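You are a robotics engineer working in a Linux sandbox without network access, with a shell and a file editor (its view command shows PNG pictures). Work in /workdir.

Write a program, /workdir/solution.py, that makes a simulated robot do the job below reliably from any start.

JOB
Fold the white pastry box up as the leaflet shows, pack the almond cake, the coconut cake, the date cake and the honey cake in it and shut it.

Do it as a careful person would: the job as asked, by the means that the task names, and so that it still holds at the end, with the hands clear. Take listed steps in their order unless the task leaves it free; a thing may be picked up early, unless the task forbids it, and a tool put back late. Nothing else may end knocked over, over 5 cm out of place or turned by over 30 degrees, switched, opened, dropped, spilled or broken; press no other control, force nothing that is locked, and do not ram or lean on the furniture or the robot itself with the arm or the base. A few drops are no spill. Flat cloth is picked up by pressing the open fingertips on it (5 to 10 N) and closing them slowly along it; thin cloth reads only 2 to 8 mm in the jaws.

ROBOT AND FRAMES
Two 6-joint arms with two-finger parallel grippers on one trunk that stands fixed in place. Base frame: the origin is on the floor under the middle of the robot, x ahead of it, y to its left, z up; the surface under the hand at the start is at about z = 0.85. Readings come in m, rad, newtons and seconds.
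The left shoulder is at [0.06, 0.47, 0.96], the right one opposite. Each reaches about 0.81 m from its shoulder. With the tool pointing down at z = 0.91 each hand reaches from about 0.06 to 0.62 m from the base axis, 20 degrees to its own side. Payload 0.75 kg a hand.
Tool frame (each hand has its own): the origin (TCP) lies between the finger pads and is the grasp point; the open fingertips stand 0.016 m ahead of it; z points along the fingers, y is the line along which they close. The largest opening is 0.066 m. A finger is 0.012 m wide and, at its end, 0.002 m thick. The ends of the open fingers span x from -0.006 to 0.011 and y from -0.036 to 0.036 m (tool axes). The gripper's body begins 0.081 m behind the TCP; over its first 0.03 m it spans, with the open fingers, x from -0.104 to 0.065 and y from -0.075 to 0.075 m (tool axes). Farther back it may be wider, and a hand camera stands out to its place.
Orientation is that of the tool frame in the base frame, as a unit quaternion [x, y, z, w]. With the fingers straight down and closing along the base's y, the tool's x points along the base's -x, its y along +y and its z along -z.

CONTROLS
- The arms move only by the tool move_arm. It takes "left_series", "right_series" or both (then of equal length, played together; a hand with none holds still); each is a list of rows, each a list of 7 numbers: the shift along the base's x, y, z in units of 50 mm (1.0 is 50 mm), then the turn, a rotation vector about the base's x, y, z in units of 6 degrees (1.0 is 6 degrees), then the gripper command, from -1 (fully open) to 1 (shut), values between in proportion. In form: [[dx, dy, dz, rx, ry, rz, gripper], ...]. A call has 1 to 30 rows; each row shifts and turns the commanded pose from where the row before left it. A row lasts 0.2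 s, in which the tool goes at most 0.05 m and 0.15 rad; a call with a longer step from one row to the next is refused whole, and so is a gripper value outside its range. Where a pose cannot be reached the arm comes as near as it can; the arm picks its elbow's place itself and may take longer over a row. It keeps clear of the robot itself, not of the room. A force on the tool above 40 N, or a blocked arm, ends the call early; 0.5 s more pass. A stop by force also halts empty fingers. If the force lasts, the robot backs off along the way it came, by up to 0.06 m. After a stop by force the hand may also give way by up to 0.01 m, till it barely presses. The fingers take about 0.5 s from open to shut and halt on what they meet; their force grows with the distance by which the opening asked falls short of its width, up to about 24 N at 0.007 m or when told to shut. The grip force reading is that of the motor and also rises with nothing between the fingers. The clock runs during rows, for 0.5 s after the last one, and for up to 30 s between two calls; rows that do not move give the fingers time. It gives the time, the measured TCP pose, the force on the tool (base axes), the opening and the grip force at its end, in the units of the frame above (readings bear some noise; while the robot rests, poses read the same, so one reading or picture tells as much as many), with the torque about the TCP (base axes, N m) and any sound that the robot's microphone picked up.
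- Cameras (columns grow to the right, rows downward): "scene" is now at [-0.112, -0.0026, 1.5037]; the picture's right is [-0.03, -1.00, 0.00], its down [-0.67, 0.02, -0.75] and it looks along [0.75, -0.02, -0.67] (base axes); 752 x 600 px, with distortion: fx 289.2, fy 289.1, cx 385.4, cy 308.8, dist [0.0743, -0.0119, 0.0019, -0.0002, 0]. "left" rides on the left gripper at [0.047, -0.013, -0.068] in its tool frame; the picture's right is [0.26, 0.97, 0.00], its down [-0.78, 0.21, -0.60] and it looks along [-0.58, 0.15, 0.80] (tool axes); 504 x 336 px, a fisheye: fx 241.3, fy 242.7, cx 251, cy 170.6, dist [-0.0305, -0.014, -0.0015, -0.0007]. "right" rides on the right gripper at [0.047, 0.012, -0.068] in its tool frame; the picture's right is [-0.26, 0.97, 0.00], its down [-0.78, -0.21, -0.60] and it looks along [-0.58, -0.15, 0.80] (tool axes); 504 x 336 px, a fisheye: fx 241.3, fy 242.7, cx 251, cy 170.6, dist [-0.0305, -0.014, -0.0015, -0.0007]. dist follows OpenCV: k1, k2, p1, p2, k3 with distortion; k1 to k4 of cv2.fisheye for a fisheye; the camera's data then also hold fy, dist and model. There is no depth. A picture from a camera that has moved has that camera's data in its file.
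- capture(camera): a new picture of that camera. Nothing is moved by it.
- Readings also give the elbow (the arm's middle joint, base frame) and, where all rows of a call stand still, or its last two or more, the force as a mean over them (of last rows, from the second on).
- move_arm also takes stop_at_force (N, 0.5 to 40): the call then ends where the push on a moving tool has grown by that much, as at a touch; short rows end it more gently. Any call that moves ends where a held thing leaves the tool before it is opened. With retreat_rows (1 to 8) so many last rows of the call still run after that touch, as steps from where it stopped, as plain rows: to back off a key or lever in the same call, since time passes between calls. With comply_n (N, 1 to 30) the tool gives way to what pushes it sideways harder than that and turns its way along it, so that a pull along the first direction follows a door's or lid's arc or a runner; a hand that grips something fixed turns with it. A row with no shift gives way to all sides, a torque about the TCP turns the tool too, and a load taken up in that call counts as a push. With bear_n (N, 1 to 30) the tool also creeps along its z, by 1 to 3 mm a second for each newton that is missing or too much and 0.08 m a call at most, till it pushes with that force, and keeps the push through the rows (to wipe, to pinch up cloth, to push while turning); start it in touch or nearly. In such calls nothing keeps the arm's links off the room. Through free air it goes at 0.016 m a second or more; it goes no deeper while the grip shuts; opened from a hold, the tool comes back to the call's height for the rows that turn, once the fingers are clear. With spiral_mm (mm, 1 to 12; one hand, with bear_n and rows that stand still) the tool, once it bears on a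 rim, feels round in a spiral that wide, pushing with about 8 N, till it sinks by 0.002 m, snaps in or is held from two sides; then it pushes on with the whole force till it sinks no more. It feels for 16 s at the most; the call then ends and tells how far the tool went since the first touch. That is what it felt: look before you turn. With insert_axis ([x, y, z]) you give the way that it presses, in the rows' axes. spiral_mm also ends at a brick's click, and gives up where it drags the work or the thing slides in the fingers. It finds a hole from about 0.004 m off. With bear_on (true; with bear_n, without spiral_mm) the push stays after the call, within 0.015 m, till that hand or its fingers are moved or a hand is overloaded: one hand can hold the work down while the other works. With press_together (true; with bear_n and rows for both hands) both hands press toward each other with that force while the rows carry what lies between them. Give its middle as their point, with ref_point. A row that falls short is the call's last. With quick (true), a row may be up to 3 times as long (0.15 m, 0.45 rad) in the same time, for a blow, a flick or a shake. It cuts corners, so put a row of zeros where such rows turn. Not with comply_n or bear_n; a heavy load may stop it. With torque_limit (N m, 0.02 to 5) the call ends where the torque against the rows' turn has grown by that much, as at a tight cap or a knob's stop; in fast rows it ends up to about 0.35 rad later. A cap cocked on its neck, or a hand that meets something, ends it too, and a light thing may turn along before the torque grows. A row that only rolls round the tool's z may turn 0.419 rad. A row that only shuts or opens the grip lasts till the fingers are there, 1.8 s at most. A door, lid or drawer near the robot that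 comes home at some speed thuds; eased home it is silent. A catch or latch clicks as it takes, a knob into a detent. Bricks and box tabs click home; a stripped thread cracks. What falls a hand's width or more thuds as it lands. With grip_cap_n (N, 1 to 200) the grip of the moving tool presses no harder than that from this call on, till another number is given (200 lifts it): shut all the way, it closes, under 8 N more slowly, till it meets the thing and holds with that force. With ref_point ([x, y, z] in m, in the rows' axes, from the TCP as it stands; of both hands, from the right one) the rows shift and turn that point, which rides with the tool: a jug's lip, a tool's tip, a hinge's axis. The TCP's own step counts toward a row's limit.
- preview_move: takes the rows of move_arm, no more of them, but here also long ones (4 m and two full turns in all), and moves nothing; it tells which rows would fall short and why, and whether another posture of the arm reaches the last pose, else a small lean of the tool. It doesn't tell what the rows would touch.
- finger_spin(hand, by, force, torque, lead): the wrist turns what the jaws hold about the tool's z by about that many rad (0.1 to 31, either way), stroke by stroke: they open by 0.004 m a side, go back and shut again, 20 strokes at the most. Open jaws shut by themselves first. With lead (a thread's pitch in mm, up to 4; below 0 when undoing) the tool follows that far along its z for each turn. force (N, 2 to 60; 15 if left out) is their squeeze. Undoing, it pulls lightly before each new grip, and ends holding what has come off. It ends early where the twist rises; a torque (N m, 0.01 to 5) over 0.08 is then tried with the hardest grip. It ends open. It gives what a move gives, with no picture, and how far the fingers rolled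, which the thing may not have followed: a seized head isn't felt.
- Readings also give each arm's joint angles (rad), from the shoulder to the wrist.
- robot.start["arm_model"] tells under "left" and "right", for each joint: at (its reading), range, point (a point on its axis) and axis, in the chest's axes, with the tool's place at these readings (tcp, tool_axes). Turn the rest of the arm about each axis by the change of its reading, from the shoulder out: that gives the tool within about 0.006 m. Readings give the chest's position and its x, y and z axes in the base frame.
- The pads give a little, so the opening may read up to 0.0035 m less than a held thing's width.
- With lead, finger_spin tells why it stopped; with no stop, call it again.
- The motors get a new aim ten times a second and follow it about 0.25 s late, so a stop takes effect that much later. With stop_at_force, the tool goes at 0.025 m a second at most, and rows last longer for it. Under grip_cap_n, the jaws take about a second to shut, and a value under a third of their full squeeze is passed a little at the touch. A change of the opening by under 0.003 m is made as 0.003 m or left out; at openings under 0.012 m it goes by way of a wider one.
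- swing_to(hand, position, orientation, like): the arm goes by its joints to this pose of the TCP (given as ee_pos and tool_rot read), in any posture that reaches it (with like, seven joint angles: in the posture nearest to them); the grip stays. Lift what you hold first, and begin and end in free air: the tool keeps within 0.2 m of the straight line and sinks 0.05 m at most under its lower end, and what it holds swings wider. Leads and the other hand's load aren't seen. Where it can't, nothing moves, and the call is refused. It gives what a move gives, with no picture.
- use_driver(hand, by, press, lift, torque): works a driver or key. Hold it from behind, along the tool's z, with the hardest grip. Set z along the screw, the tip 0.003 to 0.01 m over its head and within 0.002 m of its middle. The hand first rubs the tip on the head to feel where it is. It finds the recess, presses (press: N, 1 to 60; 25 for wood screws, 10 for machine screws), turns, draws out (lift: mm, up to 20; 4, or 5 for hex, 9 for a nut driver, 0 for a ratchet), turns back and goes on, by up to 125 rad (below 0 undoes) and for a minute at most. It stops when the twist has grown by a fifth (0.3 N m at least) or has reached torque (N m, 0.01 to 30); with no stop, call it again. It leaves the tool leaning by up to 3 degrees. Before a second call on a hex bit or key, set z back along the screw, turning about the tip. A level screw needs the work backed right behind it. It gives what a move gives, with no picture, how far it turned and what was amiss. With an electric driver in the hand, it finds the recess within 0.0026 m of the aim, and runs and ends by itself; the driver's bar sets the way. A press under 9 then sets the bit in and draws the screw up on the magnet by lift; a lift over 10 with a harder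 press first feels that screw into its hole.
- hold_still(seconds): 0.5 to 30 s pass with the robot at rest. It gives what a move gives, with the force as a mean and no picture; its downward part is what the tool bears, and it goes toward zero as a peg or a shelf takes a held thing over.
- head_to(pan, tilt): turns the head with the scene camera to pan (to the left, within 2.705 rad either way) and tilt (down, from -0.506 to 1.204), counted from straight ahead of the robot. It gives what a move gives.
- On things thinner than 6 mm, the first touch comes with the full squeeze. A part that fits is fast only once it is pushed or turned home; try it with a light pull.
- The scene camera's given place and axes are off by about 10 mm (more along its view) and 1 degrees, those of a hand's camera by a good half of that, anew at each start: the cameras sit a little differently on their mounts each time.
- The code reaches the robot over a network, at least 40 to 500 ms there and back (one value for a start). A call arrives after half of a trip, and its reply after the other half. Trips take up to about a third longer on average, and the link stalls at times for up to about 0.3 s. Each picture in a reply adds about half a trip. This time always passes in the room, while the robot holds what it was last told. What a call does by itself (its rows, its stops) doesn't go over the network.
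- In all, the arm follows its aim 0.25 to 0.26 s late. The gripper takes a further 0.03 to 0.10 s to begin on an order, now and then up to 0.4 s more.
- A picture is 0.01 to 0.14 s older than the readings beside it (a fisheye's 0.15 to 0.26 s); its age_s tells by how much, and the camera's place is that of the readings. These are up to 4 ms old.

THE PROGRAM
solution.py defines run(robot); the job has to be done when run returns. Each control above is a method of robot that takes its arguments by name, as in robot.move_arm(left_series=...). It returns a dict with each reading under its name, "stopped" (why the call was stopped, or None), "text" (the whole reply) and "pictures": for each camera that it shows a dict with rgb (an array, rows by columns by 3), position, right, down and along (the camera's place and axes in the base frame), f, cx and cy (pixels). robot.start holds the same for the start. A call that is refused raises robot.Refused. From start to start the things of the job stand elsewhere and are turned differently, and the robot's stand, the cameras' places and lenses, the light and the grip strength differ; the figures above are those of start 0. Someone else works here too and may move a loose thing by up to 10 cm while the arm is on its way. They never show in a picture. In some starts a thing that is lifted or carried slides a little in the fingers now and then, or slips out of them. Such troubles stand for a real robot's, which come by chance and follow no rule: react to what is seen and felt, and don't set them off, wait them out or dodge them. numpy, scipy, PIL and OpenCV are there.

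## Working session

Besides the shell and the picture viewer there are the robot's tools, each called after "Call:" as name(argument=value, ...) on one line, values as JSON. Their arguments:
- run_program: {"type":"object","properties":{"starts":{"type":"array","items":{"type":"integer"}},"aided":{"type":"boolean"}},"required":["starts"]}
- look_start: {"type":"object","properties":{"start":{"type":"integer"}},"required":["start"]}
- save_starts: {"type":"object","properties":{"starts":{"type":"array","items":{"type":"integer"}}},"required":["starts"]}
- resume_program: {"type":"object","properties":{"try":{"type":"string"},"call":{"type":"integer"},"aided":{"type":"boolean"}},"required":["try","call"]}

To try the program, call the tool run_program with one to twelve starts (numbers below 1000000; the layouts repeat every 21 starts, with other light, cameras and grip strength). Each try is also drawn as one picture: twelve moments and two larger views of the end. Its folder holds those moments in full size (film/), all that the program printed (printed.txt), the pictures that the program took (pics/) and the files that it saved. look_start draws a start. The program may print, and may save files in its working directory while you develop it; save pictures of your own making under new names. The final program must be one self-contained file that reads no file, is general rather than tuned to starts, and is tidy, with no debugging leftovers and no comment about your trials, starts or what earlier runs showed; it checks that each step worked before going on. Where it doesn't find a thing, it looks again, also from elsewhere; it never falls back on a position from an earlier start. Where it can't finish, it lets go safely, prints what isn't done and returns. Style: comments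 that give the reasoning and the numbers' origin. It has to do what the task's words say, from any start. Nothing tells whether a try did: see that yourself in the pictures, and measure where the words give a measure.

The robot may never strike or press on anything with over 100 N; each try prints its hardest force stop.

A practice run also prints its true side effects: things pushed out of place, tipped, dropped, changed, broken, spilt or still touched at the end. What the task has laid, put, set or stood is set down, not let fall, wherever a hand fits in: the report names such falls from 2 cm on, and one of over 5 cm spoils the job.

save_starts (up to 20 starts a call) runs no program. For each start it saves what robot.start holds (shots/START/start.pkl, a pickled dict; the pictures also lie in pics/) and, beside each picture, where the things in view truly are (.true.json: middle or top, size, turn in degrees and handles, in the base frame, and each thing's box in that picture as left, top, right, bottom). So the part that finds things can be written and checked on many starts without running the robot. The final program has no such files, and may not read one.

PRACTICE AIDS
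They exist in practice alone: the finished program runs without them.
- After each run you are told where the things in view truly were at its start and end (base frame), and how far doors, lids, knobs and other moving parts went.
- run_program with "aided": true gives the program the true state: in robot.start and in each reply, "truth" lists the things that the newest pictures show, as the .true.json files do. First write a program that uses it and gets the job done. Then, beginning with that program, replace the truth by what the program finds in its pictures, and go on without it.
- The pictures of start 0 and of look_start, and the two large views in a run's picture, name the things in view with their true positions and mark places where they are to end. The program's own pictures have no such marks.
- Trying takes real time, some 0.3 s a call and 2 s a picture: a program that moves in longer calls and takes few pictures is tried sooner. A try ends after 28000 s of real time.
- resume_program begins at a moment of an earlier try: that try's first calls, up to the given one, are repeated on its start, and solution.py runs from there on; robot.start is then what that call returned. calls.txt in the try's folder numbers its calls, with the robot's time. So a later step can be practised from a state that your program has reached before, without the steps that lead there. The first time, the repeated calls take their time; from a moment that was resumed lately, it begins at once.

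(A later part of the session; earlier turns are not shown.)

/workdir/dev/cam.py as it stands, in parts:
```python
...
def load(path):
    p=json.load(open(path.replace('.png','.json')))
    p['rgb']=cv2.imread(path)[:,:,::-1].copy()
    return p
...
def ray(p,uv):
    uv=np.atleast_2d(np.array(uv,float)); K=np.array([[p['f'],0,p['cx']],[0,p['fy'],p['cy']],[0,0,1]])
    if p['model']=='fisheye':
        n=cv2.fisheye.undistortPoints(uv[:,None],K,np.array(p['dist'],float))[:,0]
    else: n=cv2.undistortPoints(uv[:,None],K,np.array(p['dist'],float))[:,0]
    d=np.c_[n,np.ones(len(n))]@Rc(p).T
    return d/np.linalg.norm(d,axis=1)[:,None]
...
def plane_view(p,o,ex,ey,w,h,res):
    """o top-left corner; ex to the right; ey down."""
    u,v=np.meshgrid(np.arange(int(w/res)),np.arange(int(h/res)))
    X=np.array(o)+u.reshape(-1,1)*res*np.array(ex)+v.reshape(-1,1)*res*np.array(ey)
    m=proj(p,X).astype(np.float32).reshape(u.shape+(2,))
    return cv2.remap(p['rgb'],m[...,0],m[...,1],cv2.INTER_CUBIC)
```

View /workdir/v/a.png

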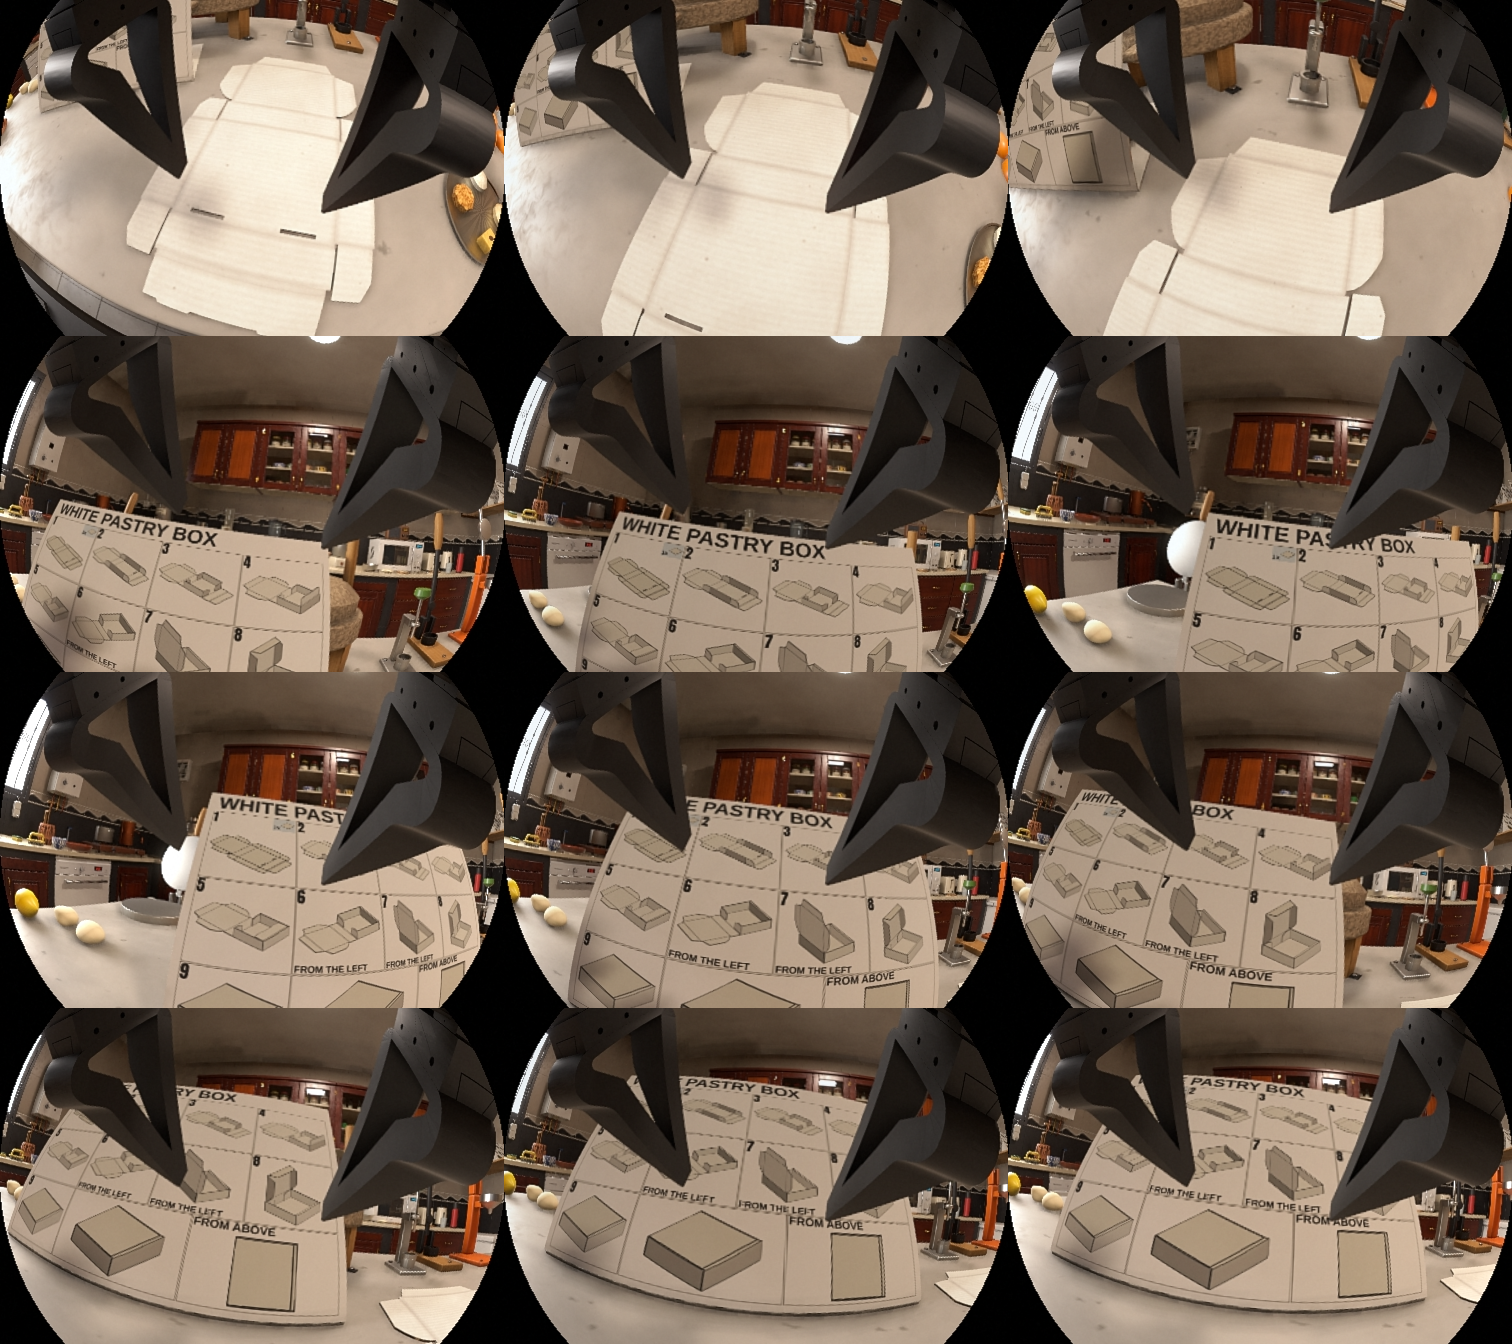

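View /workdir/runs/003_start0/film.png

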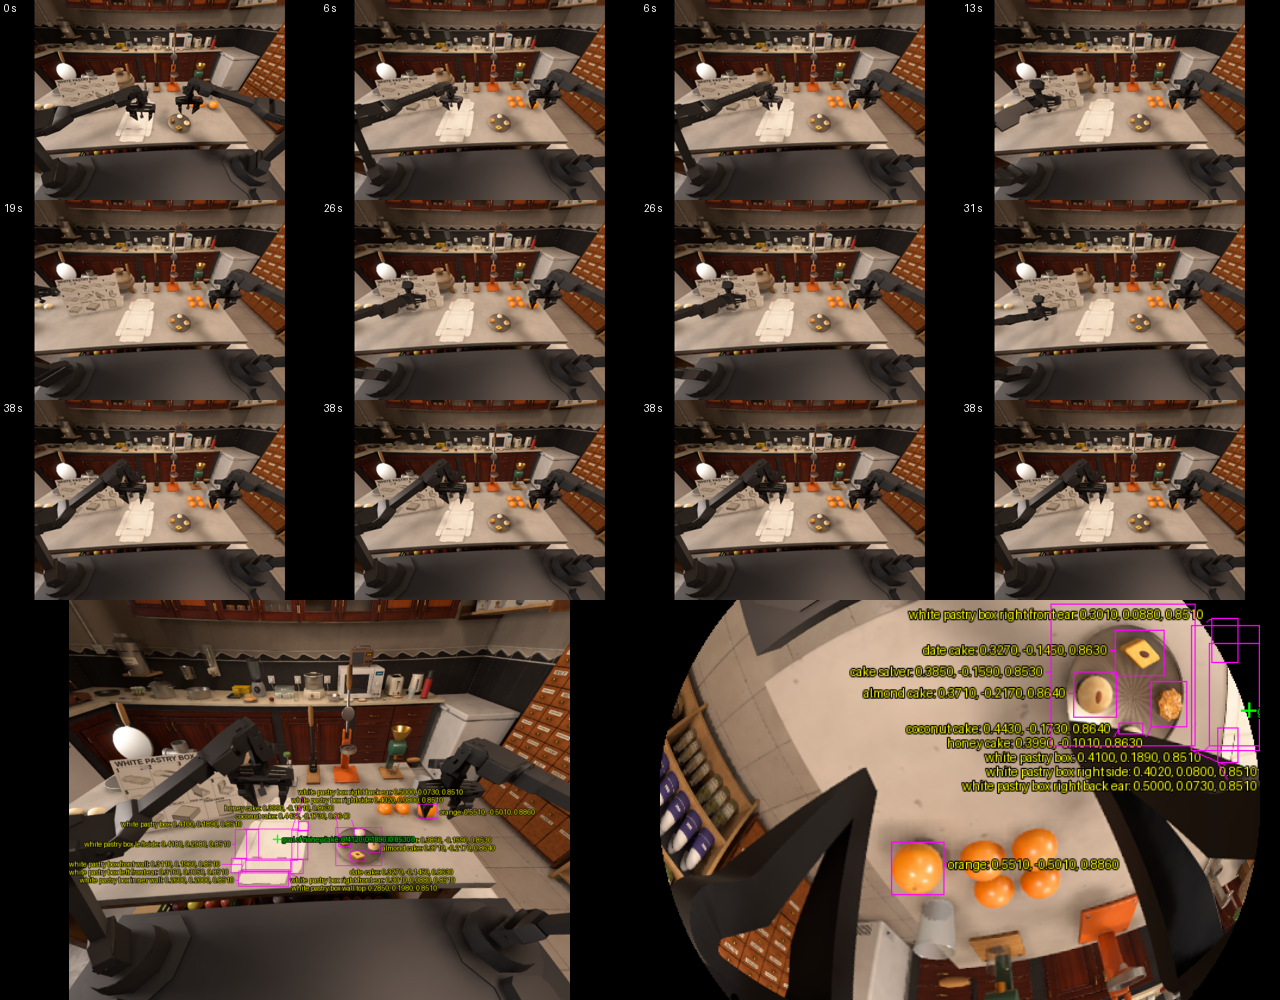

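```bash
cd /workdir; cat > dev/leaf.py <<'E'
import sys; sys.path.insert(0,'/workdir/dev')
from cam import *
def look(f,uv,half,n=480):
    p=load(f); uv=[503-uv[0],335-uv[1]]
    d=ray(p,[uv])[0]; ex=np.cross(d,[0,0,1]); ex/=np.linalg.norm(ex); ey=np.cross(d,ex)
    o=np.array(p['position'])+d-half*ex-half*ey*0.8
    im=plane_view(p,o,ex,ey,2*half,2*half*0.8,2*half/n*0.9999)[:int(n*.8),:n,::-1].astype(np.float32)
    lo,hi=np.percentile(im,[1,99]); return np.clip((im-lo)/(hi-lo)*255,0,255).astype(np.uint8)
D='runs/003_start0/pics/'
L=[look(D+'020_left.png',(250,182),.2),look(D+'022_left.png',(233,178),.2),look(D+'015_left.png',(299,257),.2),look(D+'013_left.png',(281,258),.2),look(D+'020_left.png',(241,256),.23),look(D+'022_left.png',(220,252),.23),look(D+'022_left.png',(320,258),.2),look(D+'025_left.png',(287,261),.2),look(D+'027_left.png',(116,232),.24)]
cv2.imwrite('v/a.png',np.vstack([np.hstack(L[i:i+3]) for i in range(0,9,3)]))
E
python3 dev/leaf.py
```

```text
(no output)
```

View /workdir/v/a.png

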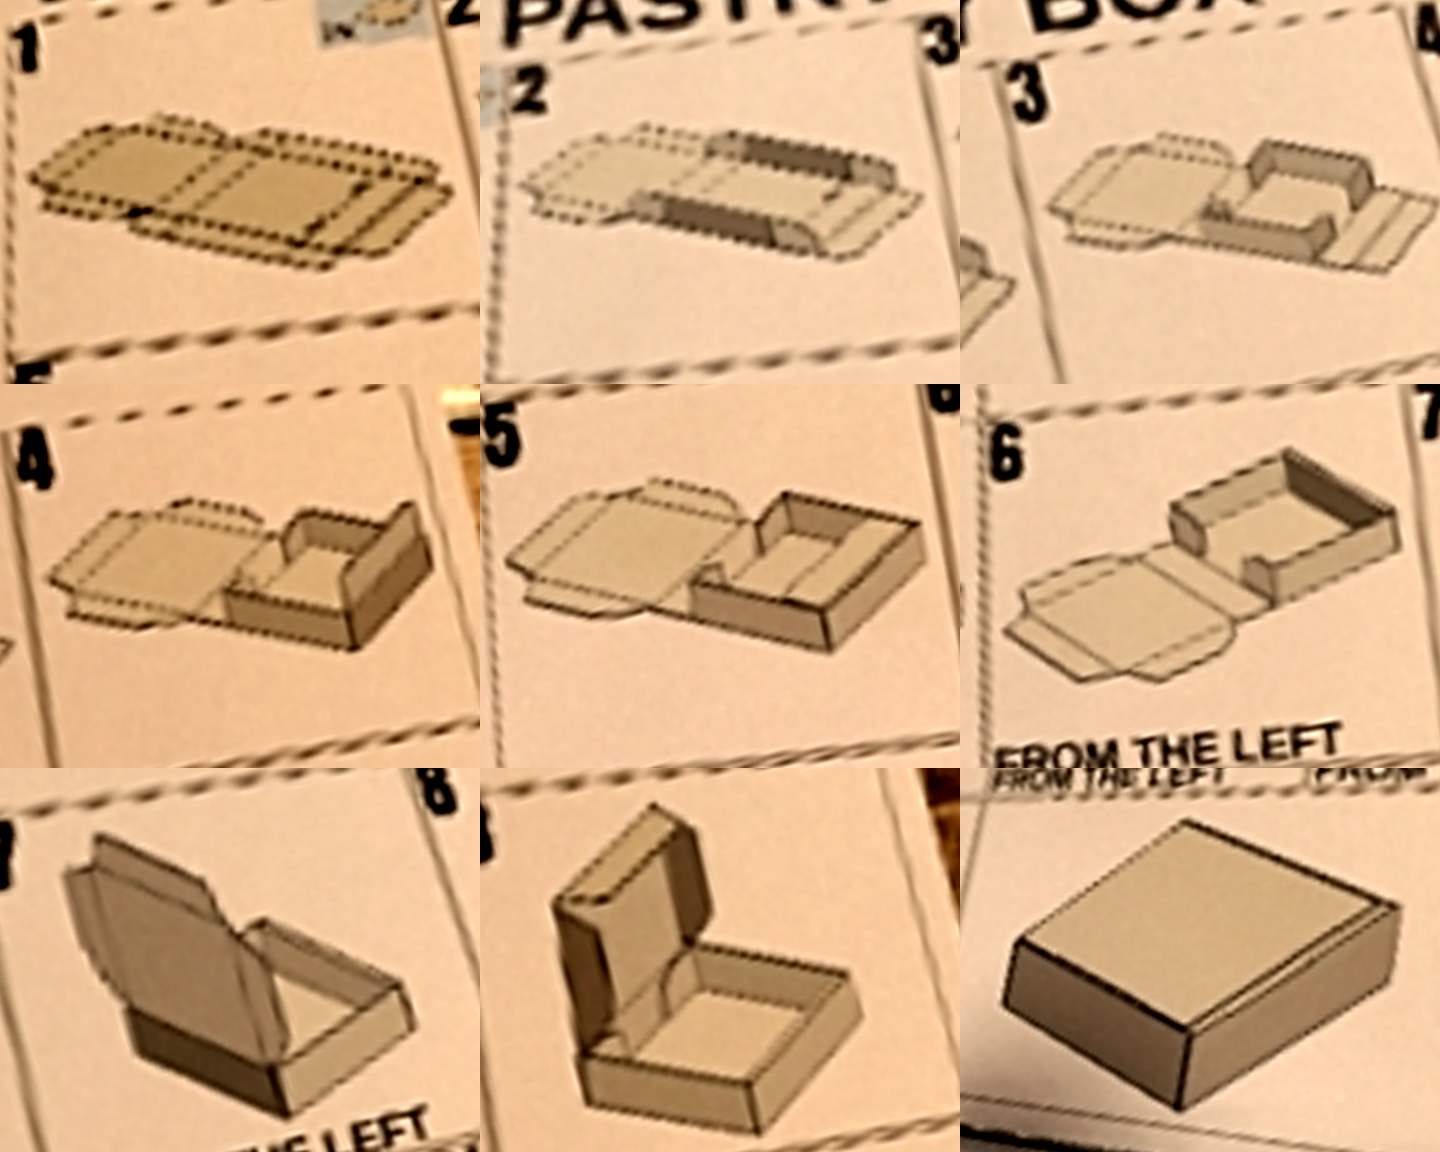

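```bash
cd /workdir && pip list 2>/dev/null | head -40; which gcc g++ cc; cat > solution.py <<'E'
import numpy as np, pickle
from scipy.spatial.transform import Rotation as Rot
DOWN=Rot.from_quat([0,1,0,0])
def E(s,a): return Rot.from_euler(s,a,degrees=True)
def run(robot):
    st=robot.start
    log=[]
    cmd={h:[np.array(st[h+'_ee_pos']),Rot.from_quat(st[h+'_tool_rot']),-1] for h in ('left','right')}
    def go(h,p,R,g=None,v=0.04,w=0.12,z=2,**kw):
        p=np.array(p,float); p0,R0,g0=cmd[h]; g=g0 if g is None else g
        rv=(R*R0.inv()).as_rotvec(); n=int(max(1,np.ceil(np.linalg.norm(p-p0)/v),np.ceil(np.linalg.norm(rv)/w)))
        rows=[list((p-p0)/n/0.05)+list(rv/n/np.radians(6))+[g]]*n+[[0]*6+[g]]*z
        for i in range(0,len(rows),30):
            r=getattr(robot,'move_arm')(**{h+'_series':[[float(x) for x in row] for row in rows[i:i+30]]},**kw)
        cmd[h]=[p,R,g]
        print(h,p,'err',np.round((np.array(r[h+'_ee_pos'])-p)*1000,1),np.round(np.degrees((Rot.from_quat(r[h+'_tool_rot'])*R.inv()).as_rotvec()),2),r[h+'_ft_force'],r[h+'_opening'],r['stopped'],r['time'])
        return r
    def cap(c):
        r=robot.capture(camera=c); log.append((c,r))
    go('right',[0.3,-0.2,1.1],DOWN)
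    R=E('y',35)*DOWN
    for p in ([0.29,0.2,0.98],[0.30,0.26,0.93],[0.29,0.14,0.93],[0.40,0.19,0.98]):
        go('left',p,R); cap('left')
    R=E('z',180)*E('y',30)*DOWN
    go('left',[0.4,0.2,1.0],E('z',90)*DOWN); cap('left')
    go('left',[0.4,0.2,1.0],E('z',179)*DOWN); cap('left')
    for p in ([0.5,0.19,0.98],[0.62,0.18,0.98],[0.58,0.25,0.94],[0.57,0.12,0.94],[0.66,0.17,0.95]):
        go('left',p,E('z',179)*E('y',33)*DOWN); cap('left')
    go('left',[0.4,0.2,1.0],E('z',90)*DOWN)
    # gripper portraits
    go('left',[0.34,0.08,1.02],DOWN)
    RR=E('z',90)*E('y',-55)*DOWN
    go('right',[0.33,-0.08,1.08],RR); cap('right')
    go('left',[0.34,0.08,1.02],E('z',90)*DOWN); cap('right')
    go('left',[0.34,0.08,1.02],E('z',90)*DOWN,g=1,z=4); cap('right'); cap('left'); cap('scene')
    go('left',[0.34,0.08,1.02],E('z',-90)*DOWN*E('z',1)); cap('right')
    go('left',[0.34,0.08,1.02],DOWN); cap('right')
    go('right',[0.3,-0.2,1.1],DOWN)
    go('left',[0.32,0.38,0.92],DOWN)
    for k in range(3): go('left',[0.32,0.38,0.92],DOWN)
    for k in range(6): go('left',[0.32+0.002*(k+1),0.38,0.92],DOWN)
    for z in np.arange(0.88,0.835,-0.004): r=go('left',[0.332,0.38,z],DOWN,z=3); print(r['left_mean force'])
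    cap('left')
    go('left',[0.332,0.38,0.9],DOWN)
    r=go('left',[0.332,0.38,0.84],DOWN,v=0.005,stop_at_force=5); print(r['text'])
    r=go('left',[0.332,0.38,0.84],DOWN); 
    r=go('left',[0.332,0.38,0.9],DOWN)
    pickle.dump(log,open('log.pkl','wb'))
E
```

```text
which: no gcc in (/usr/local/sbin:/usr/local/bin:/usr/sbin:/usr/bin:/sbin:/bin)
which: no g++ in (/usr/local/sbin:/usr/local/bin:/usr/sbin:/usr/bin:/sbin:/bin)
which: no cc in (/usr/local/sbin:/usr/local/bin:/usr/sbin:/usr/bin:/sbin:/bin)
```

Call:
run_program(starts=[0], aided=true)

```text
start 0: the program crashed; ended at 87 s after 60 calls; force stops 1, the hardest at 44 N; side effects: none; picture: runs/004_start0/film.png
truly, at the start (base frame, m): white pastry box middle [0.41, 0.189, 0.851], turned -94.0 degrees; almond cake middle [0.371, -0.217, 0.864], turned -14.0 degrees; white pastry box inside top [0.412, 0.189, 0.853], turned -94.0 degrees; coconut cake middle [0.443, -0.173, 0.864], turned -104.0 degrees; date cake middle [0.327, -0.145, 0.863], turned -104.0 degrees; honey cake middle [0.399, -0.101, 0.863], turned -14.0 degrees; white pastry box right front ear middle [0.301, 0.088, 0.851], turned to -0.0 degrees (shut 90.0, open 0.0); cake salver middle [0.385, -0.159, 0.853], turned -59.0 degrees; white pastry box wall top middle [0.285, 0.198, 0.851], turned to -0.0 degrees (shut 90.0, open 0.0); white pastry box inner wall middle [0.26, 0.2, 0.851], turned to -0.0 degrees (shut 90.0, open 0.0); white pastry box front wall middle [0.311, 0.196, 0.851], turned to -0.0 degrees (shut 90.0, open 0.0); white pastry box right side middle [0.402, 0.08, 0.851], turned to 0.0 degrees (shut 90.0, open 0.0); white pastry box left front ear middle [0.316, 0.305, 0.851],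 turned to -0.0 degrees (shut 90.0, open 0.0); white pastry box right back ear middle [0.5, 0.073, 0.851], turned to 0.0 degrees (shut 90.0, open 0.0); white pastry box left side middle [0.418, 0.298, 0.851], turned to 0.0 degrees (shut 90.0, open 0.0); white pastry box back wall middle [0.509, 0.182, 0.851], turned to -0.0 degrees (shut 90.0, open 0.0)
truly, at the end (base frame, m): white pastry box middle [0.41, 0.189, 0.851], turned -94.0 degrees; almond cake middle [0.371, -0.217, 0.864], turned -14.0 degrees; white pastry box inside top [0.412, 0.189, 0.853], turned -94.0 degrees; coconut cake middle [0.443, -0.173, 0.864], turned -104.0 degrees; date cake middle [0.327, -0.145, 0.863], turned -104.0 degrees; honey cake middle [0.399, -0.101, 0.863], turned -14.0 degrees; white pastry box left front ear middle [0.316, 0.305, 0.851], turned to -0.0 degrees (shut 90.0, open 0.0); white pastry box inner wall middle [0.26, 0.2, 0.851], turned to -0.0 degrees (shut 90.0, open 0.0); white pastry box wall top middle [0.285, 0.198, 0.851], turned to -0.0 degrees (shut 90.0, open 0.0); white pastry box left side middle [0.418, 0.298, 0.851], turned to 0.0 degrees (shut 90.0, open 0.0); white pastry box front wall middle [0.311, 0.196, 0.851], turned to -0.0 degrees (shut 90.0, open 0.0); cake salver middle [0.385, -0.159, 0.853], turned -59.0 degrees; white pastry box left back ear middle [0.516, 0.291, 0.851], turned to 0.0 degrees (shut 90.0, open 0.0); white pastry box right front ear middle [0.301, 0.088, 0.851], turned to -0.0 degrees (shut 90.0, open 0.0); white pastry box back wall middle [0.509, 0.182, 0.851], turned to -0.0 degrees (shut 90.0, open 0.0); white pastry box right side middle [0.402, 0.08, 0.851], turned to 0.0 degrees (shut 90.0, open 0.0)
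truly, parts that move: white pastry box right front ear turns from 90 (shut) to 0 (open) degrees: -0 at the start, -0 to -0 on the way, -0 at the end; white pastry box wall top turns from 90 (shut) to 0 (open) degrees: -0 at the start, -0 to -0 on the way, -0 at the end; white pastry box inner wall turns from 90 (shut) to 0 (open) degrees: -0 at the start, -0 to -0 on the way, -0 at the end; white pastry box front wall turns from 90 (shut) to 0 (open) degrees: -0 at the start, -0 to -0 on the way, -0 at the end; white pastry box right side turns from 90 (shut) to 0 (open) degrees: 0 at the start, 0 to 0 on the way, 0 at the end; white pastry box left front ear turns from 90 (shut) to 0 (open) degrees: -0 at the start, -0 to -0 on the way, -0 at the end; white pastry box right back ear turns from 90 (shut) to 0 (open) degrees: 0 at the start, 0 to 0 on the way, 0 at the end; white pastry box left side turns from 90 (shut) to 0 (open) degrees: 0 at the start, 0 to 0 on the way, 0 at the end
.26] [-4.3, 0.9, -0.1] 0.0 None 65.1
left [0.328 0.38  0.92 ] err [-102.     5.5   17.4] [ 32.03   4.63 110.26] [-3.9, 0.8, -2.3] 0.0 None 66.4
left [0.33 0.38 0.92] err [-101.3    4.7   17.8] [ 32.03   4.77 110.26] [-4.3, 0.7, -1.1] 0.0 None 67.7
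left [0.332 0.38  0.92 ] err [-101.3    4.5   18.4] [ 31.9    4.63 110.28] [-4.9, 1.5, -1.3] 0.0 None 69.0
left [0.332 0.38  0.88 ] err [-97.3   3.7  20.7] [ 30.92   4.63 110.46] [1.2, -1.7, 2.4] 0.0 None 70.7
[1.02, -1.11, 2.15]
left [0.332 0.38  0.876] err [-98.    4.4  21. ] [ 31.1    4.64 110.47] [0.8, -1.6, 2.4] 0.0 None 72.2
[0.69, -1.2, 2.26]
left [0.332 0.38  0.872] err [-97.    3.8  21.2] [ 30.92   4.63 110.46] [0.0, -2.1, 1.7] 0.0 None 73.7
[0.62, -1.16, 2.09]
left [0.332 0.38  0.868] err [-96.9   3.9  20.7] [ 31.08   4.63 110.54] [0.5, -0.4, 2.2] 0.0 None 75.2
[0.92, -0.71, 2.45]
left [0.332 0.38  0.864] err [-96.4   3.4  21.2] [ 30.92   4.63 110.46] [1.6, -1.0, 1.6] 0.0 None 76.8
[1.2, -0.37, 2.39]
left [0.332 0.38  0.86 ] err [-97.4   4.1  21.5] [ 31.08   4.63 110.54] [0.0, -0.1, 1.9] 0.0 None 78.3
[0.74, -0.32, 2.08]
left [0.332 0.38  0.856] err [-97.3   3.9  21.4] [ 30.92   4.63 110.46] [1.4, -0.2, 2.0] 0.0 None 79.8
[1.18, -0.96, 2.52]
left [0.332 0.38  0.852] err [-98.    4.3  21.5] [ 31.07   4.5  110.38] [1.0, 0.4, 2.9] 0.0 None 81.3
[1.14, -0.51, 2.14]
left [0.332 0.38  0.848] err [-97.7   4.3  22.8] [ 30.92   4.63 110.46] [1.1, 0.0, 8.1] 0.0 None 82.8
[1.25, -0.16, 6.8]
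left [0.332 0.38  0.844] err [-97.6   4.4  26.7] [ 31.07   4.5  110.38] [-0.7, 0.2, 23.9] 0.0 None 84.3
[-0.42, 0.81, 22.31]
left [0.332 0.38  0.84 ] err [-97.5   4.5  30.6] [ 31.07   4.5  110.38] [-2.5, 2.0, 36.6] 0.0 None 85.8
[-2.75, 2.09, 35.3]
left [0.332 0.38  0.836] err [-98.7   3.1  35. ] [ 31.04   4.9  110.28] [-1.5, -1.2, 3.5] 0.0 stopped in row 2 (left hand): the force on the tool passed its limit at 44 N (the readings are from after the stop); the commanded pose is now the measured one 86.9
Traceback (most recent call last):
  File "solution.py", line 42, in run
    for z in np.arange(0.88,0.835,-0.004): r=go('left',[0.332,0.38,z],DOWN,z=3); print(r['left_mean force'])
                                                                                       ~^^^^^^^^^^^^^^^^^^^
KeyError: 'left_mean force'
```

```bash
cd /workdir; ls runs/*; 
```

```text
runs/003_start0:
calls.txt
film
film.png
pics
printed.txt
solution.py

runs/004_start0:
calls.txt
film
film.png
pics
printed.txt
solution.py
```

```bash
cd /workdir; ls -l --time-style=full-iso runs/004_start0 runs/004_start0/pics | head -30; cut -c1-170 runs/004_start0/printed.txt | head -32;  python3 -c "
import cv2,glob,numpy as np
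f=sorted(glob.glob('runs/004_start0/pics/*.png'))[3:]; print(f)
ims=[cv2.imread(x) for x in f if 'scene' not in x]
while len(ims)%4: ims.append(ims[0]*0)
cv2.imwrite('v/a.png',np.vstack([np.hstack(ims[i:i+4]) for i in range(0,len(ims),4)]))
"
```

```text
runs/004_start0:
total 1432
-rw-r--r-- 1 agent agent    1106 1970-01-01 00:00:00.000000000 +0000 calls.txt
drwxr-xr-x 2 agent agent    4096 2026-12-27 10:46:49.835918652 +0000 film
-rw-r--r-- 1 agent agent 1437945 1970-01-01 00:00:00.000000000 +0000 film.png
drwxr-xr-x 2 agent agent    4096 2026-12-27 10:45:04.857413324 +0000 pics
-rw-r--r-- 1 agent agent    5180 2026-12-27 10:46:29.235917942 +0000 printed.txt
-rw-r--r-- 1 agent agent    2603 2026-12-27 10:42:41.172530738 +0000 solution.py

runs/004_start0/pics:
total 5472
-rw-r--r-- 1 agent agent    276 1970-01-01 00:00:00.000000000 +0000 000_left.json
-rw-r--r-- 1 agent agent 229082 1970-01-01 00:00:00.000000000 +0000 000_left.png
-rw-r--r-- 1 agent agent    277 1970-01-01 00:00:00.000000000 +0000 000_right.json
-rw-r--r-- 1 agent agent 257725 1970-01-01 00:00:00.000000000 +0000 000_right.png
-rw-r--r-- 1 agent agent    278 1970-01-01 00:00:00.000000000 +0000 000_scene.json
-rw-r--r-- 1 agent agent 616899 1970-01-01 00:00:00.000000000 +0000 000_scene.png
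-rw-r--r-- 1 agent agent    275 1970-01-01 00:00:00.000000000 +0000 003_left.json
-rw-r--r-- 1 agent agent 206553 1970-01-01 00:00:00.000000000 +0000 003_left.png
-rw-r--r-- 1 agent agent    273 1970-01-01 00:00:00.000000000 +0000 006_left.json
-rw-r--r-- 1 agent agent 203976 1970-01-01 00:00:00.000000000 +0000 006_left.png
-rw-r--r-- 1 agent agent    272 1970-01-01 00:00:00.000000000 +0000 008_left.json
-rw-r--r-- 1 agent agent 203714 1970-01-01 00:00:00.000000000 +0000 008_left.png
-rw-r--r-- 1 agent agent    274 1970-01-01 00:00:00.000000000 +0000 010_left.json
-rw-r--r-- 1 agent agent 208826 1970-01-01 00:00:00.000000000 +0000 010_left.png
-rw-r--r-- 1 agent agent    278 1970-01-01 00:00:00.000000000 +0000 013_left.json
-rw-r--r-- 1 agent agent 207870 1970-01-01 00:00:00.000000000 +0000 013_left.png
-rw-r--r-- 1 agent agent    279 1970-01-01 00:00:00.000000000 +0000 015_left.json
-rw-r--r-- 1 agent agent 206285 1970-01-01 00:00:00.000000000 +0000 015_left.png
-rw-r--r-- 1 agent agent    276 1970-01-01 00:00:00.000000000 +0000 017_left.json
right [ 0.3 -0.2  1.1] err [ 0.4  1.  -8.3] [-0.57  0.57 -0.23] [0.7, 1.1, -3.6] 0.066 None 1.5
left [0.29 0.2  0.98] err [-2.1  0.4  5.7] [-0.52 -0.56  0.64] [1.0, -0.5, 1.7] 0.066 None 3.8
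left [0.3  0.26 0.93] err [-2.9  0.1  0. ] [-0.12  0.53  0.76] [5.5, -4.1, -1.2] 0.066 None 5.6
left [0.29 0.14 0.93] err [-3.4  5.2  3. ] [-0.05  0.02  0.62] [-5.6, 5.7, -1.2] 0.066 None 7.8
left [0.4  0.19 0.98] err [-2.7 -0.6  2. ] [-0.2   0.38  0.9 ] [-9.0, 5.4, -2.6] 0.066 None 10.0
left [0.4 0.2 1. ] err [ 0.9  0.9 -3.5] [1.62 0.49 0.32] [3.2, -2.1, -0.3] 0.066 None 14.2
left [0.4 0.2 1. ] err [-2.2  2.  -1.1] [  1.66   1.98 -43.04] [-3.5, 4.4, -2.8] 0.066 None 16.8
left [0.5  0.19 0.98] err [-78.9   9.9  15.9] [ 16.19  26.46 -40.83] [5.0, -3.6, 1.0] 0.066 None 18.2
left [0.62 0.18 0.98] err [-78.    9.9  12.8] [ 16.09  26.6  -40.48] [-11.4, 6.9, -3.8] 0.066 None 20.4
left [0.58 0.25 0.94] err [-78.4   9.    5.3] [ 15.89  27.31 -40.65] [5.9, -3.4, -1.2] 0.066 None 22.4
left [0.57 0.12 0.94] err [-79.7  11.7  13.1] [ 15.96  26.9  -41.3 ] [-9.1, 7.7, -2.7] 0.066 None 24.6
left [0.66 0.17 0.95] err [-97.5   1.   16.6] [ 16.03  26.03 -40.31] [-1.6, 1.6, 0.3] 0.066 None 26.3
left [0.4 0.2 1. ] err [-95.1   1.7  10.7] [ 25.94  10.37 -42.  ] [4.7, -6.1, 1.0] 0.066 None 30.5
left [0.34 0.08 1.02] err [-95.9   0.3  10.8] [ 10.76 -24.25 -42.11] [0.9, -5.5, 1.3] 0.066 None 34.4
right [ 0.33 -0.08  1.08] err [-3.9  0.4 -0.8] [-0.35  1.58  1.  ] [-4.5, -2.8, -1.0] 0.066 None 38.5
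left [0.34 0.08 1.02] err [-101.     2.5   16.3] [ 26.49  10.06 -42.92] [-2.5, 9.0, -3.7] 0.066 None 42.7
left [0.34 0.08 1.02] err [-100.8    2.5   16.4] [ 26.49  10.06 -42.92] [-3.4, 7.4, -3.0] 0.0 None 45.1
left [0.34 0.08 1.02] err [-96.4   1.4   7.8] [ -29.94   24.75 -152.31] [6.1, -9.2, 2.4] 0.0 None 49.0
left [0.34 0.08 1.02] err [-96.4   1.5   7.8] [ 32.83   3.41 109.94] [5.0, -8.7, 2.5] 0.0 None 50.2
right [ 0.3 -0.2  1.1] err [-0.9  0.1  1.3] [ 0.23 -0.11  0.69] [-2.2, -3.4, -2.9] 0.066 None 54.6
left [0.32 0.38 0.92] err [-96.3   4.2  17.5] [ 31.9    4.63 110.28] [3.1, -3.0, -0.6] 0.0 None 57.3
left [0.32 0.38 0.92] err [-96.5   4.3  17.5] [ 31.9    4.63 110.28] [4.7, -2.4, 0.4] 0.0 None 58.6
left [0.32 0.38 0.92] err [-96.6   4.4  17.4] [ 31.9    4.63 110.28] [3.7, -2.2, -0.5] 0.0 None 59.9
left [0.32 0.38 0.92] err [-96.7   4.5  17.4] [ 31.9    4.63 110.28] [3.6, -2.1, 0.1] 0.0 None 61.2
left [0.322 0.38  0.92 ] err [-98.7   4.6  17.5] [ 32.03   4.63 110.26] [0.5, -0.8, -0.3] 0.0 None 62.5
left [0.324 0.38  0.92 ] err [-100.3    5.2   17.6] [ 32.03   4.63 110.26] [-3.3, 0.0, -1.2] 0.0 None 63.8
left [0.326 0.38  0.92 ] err [-101.7    6.    17.3] [ 32.03   4.63 110.26] [-4.3, 0.9, -0.1] 0.0 None 65.1
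left [0.328 0.38  0.92 ] err [-102.     5.5   17.4] [ 32.03   4.63 110.26] [-3.9, 0.8, -2.3] 0.0 None 66.4
left [0.33 0.38 0.92] err [-101.3    4.7   17.8] [ 32.03   4.77 110.26] [-4.3, 0.7, -1.1] 0.0 None 67.7
left [0.332 0.38  0.92 ] err [-101.3    4.5   18.4] [ 31.9    4.63 110.28] [-4.9, 1.5, -1.3] 0.0 None 69.0
left [0.332 0.38  0.88 ] err [-97.3   3.7  20.7] [ 30.92   4.63 110.46] [1.2, -1.7, 2.4] 0.0 None 70.7
[1.02, -1.11, 2.15]
['runs/004_start0/pics/003_left.png', 'runs/004_start0/pics/006_left.png', 'runs/004_start0/pics/008_left.png', 'runs/004_start0/pics/010_left.png', 'runs/004_start0/pics/013_left.png', 'runs/004_start0/pics/015_left.png', 'runs/004_start0/pics/017_left.png', 'runs/004_start0/pics/020_left.png', 'runs/004_start0/pics/022_left.png', 'runs/004_start0/pics/024_left.png', 'runs/004_start0/pics/027_left.png', 'runs/004_start0/pics/032_right.png', 'runs/004_start0/pics/035_right.png', 'runs/004_start0/pics/037_right.png', 'runs/004_start0/pics/038_left.png', 'runs/004_start0/pics/039_scene.png', 'runs/004_start0/pics/041_right.png', 'runs/004_start0/pics/043_right.png']
```

View /workdir/v/a.png

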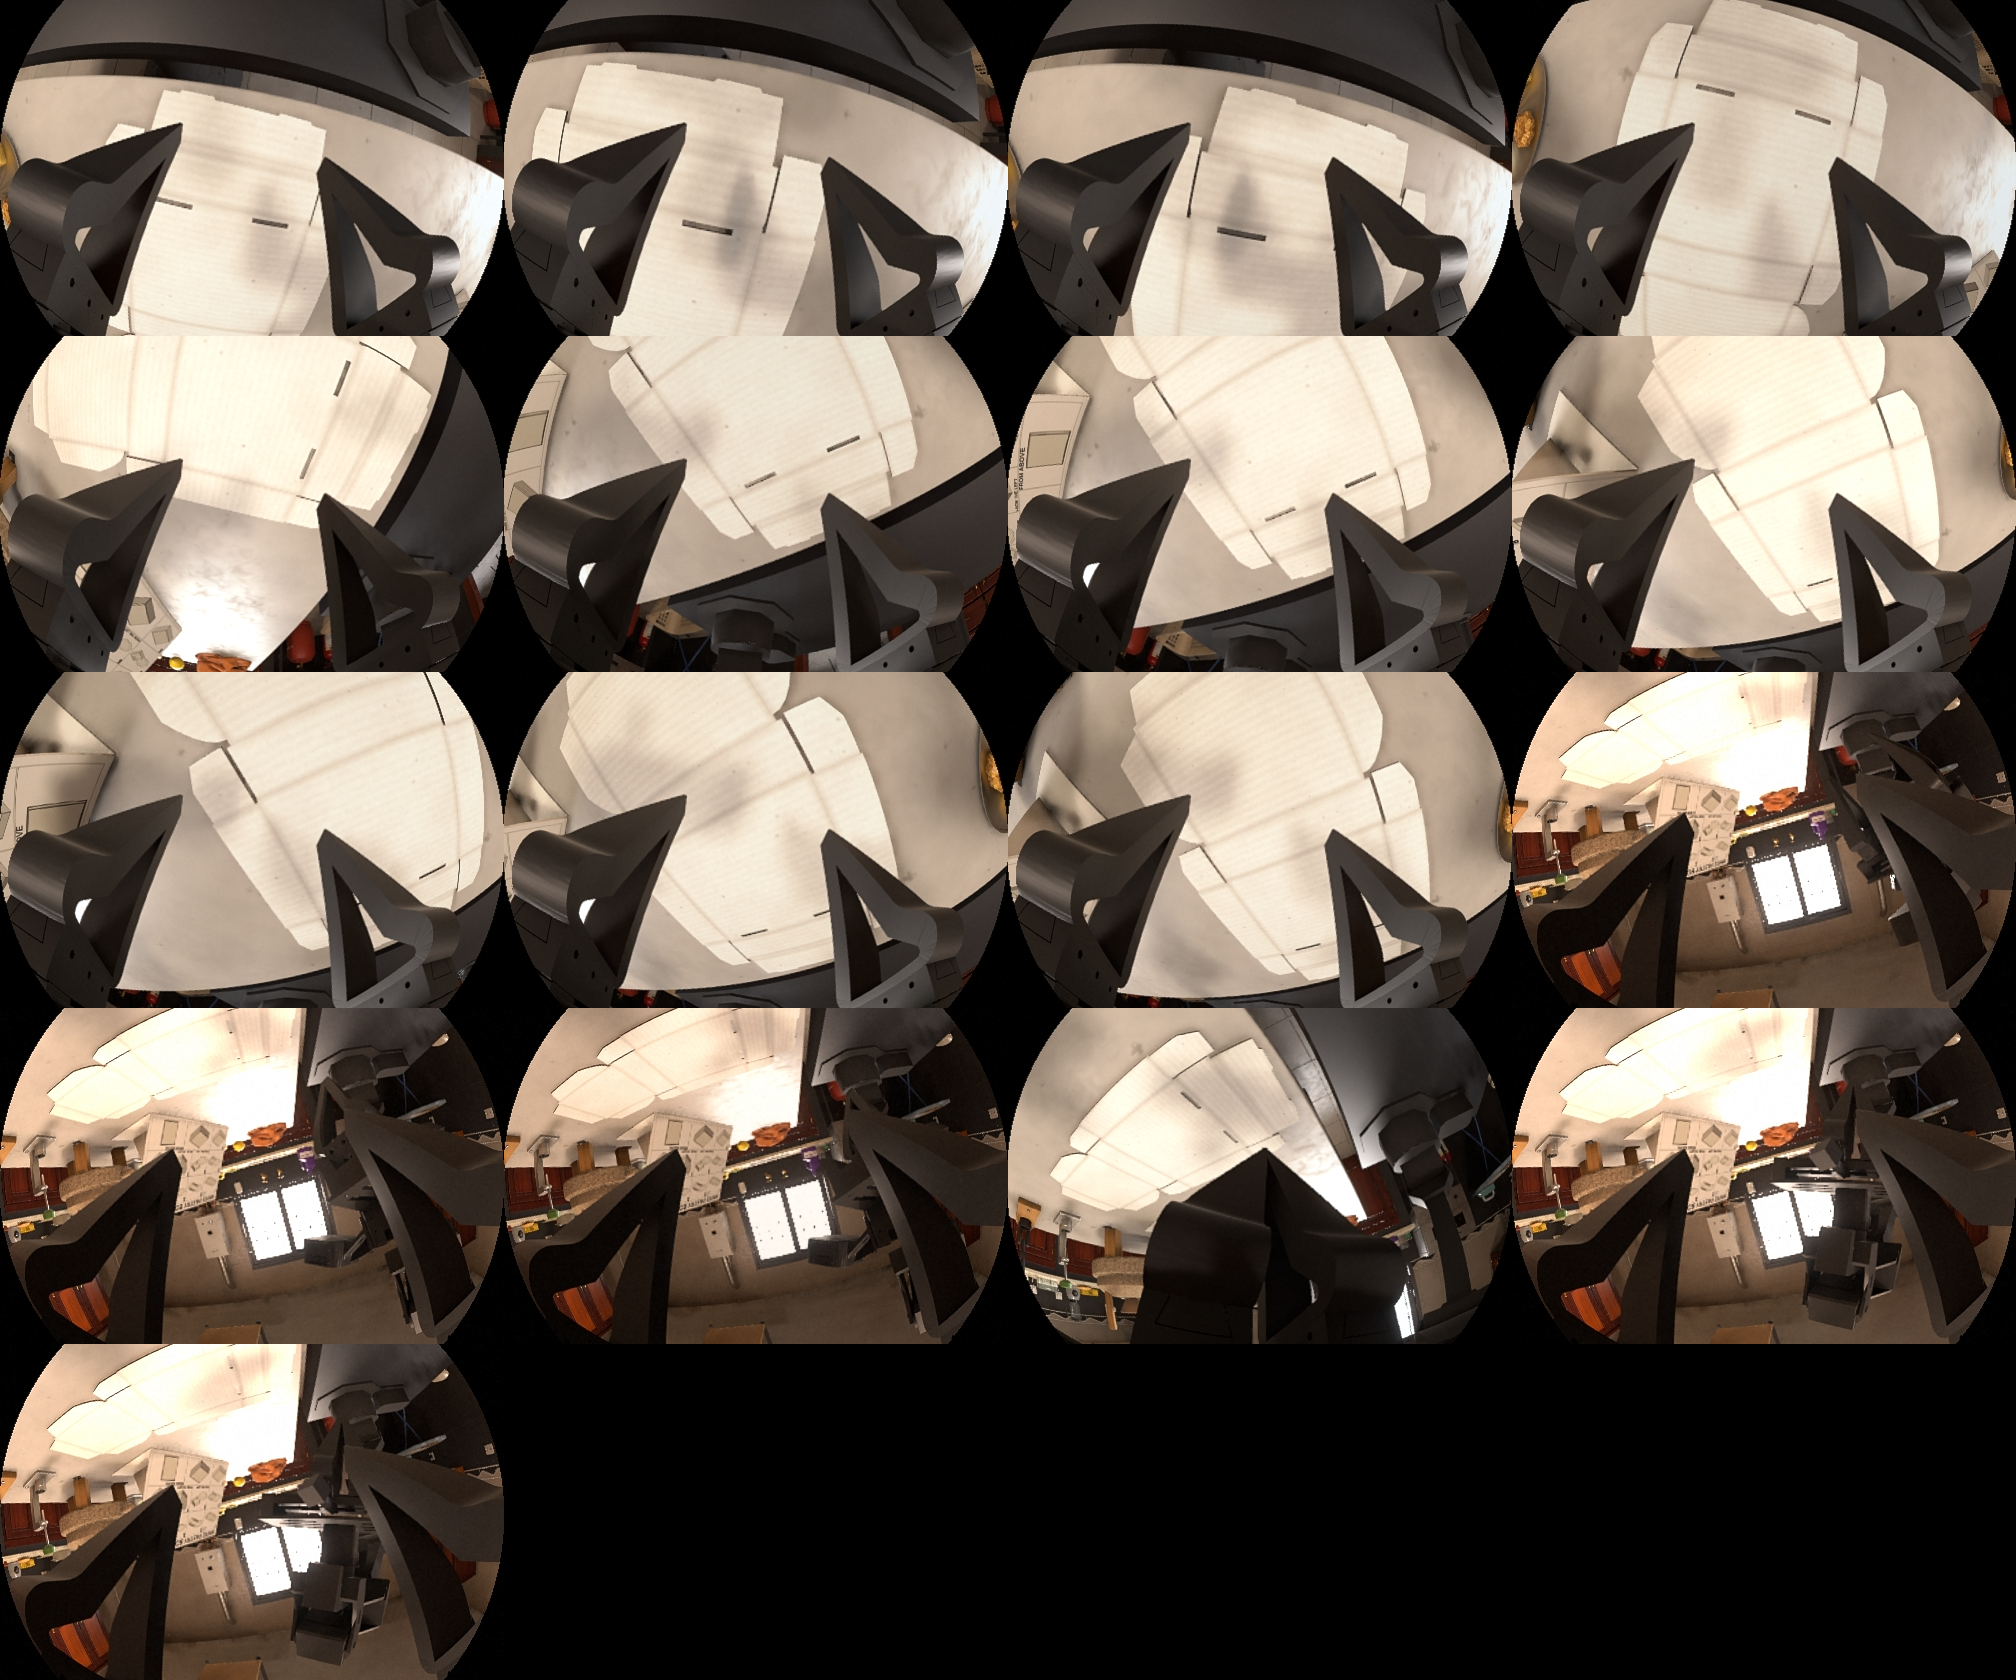

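```bash
cd /workdir; cat > dev/rect.py <<'E'
import sys; sys.path.insert(0,'/workdir/dev')
from cam import *
a=np.radians(-94.0+0.08); U=np.array([np.cos(a),np.sin(a),0]); V=np.array([-np.sin(a),np.cos(a),0]); C=np.array([0.41,0.189,0.853])
out=[]
for f in ['003','010','020','027']:
    p=load(f'runs/004_start0/pics/{f}_left.png')
    im=plane_view(p,C-0.16*U+0.33*V,U,-V,0.32,0.53,0.0007)[:,:,::-1].astype(np.float32)
    im=np.clip((im-150)*2.4,0,255).astype(np.uint8)
    def px(u,v): return (int((u+0.16)/0.0007),int((0.33-v)/0.0007))
    for u in (-0.0865,0.0865):
        for v in (-0.0765,0.0765): cv2.circle(im,px(u,v),2,(0,0,255),-1)
    out.append(im)
cv2.imwrite('v/a.png',np.hstack(out))
E
python3 dev/rect.py
```

```text
(no output)
```

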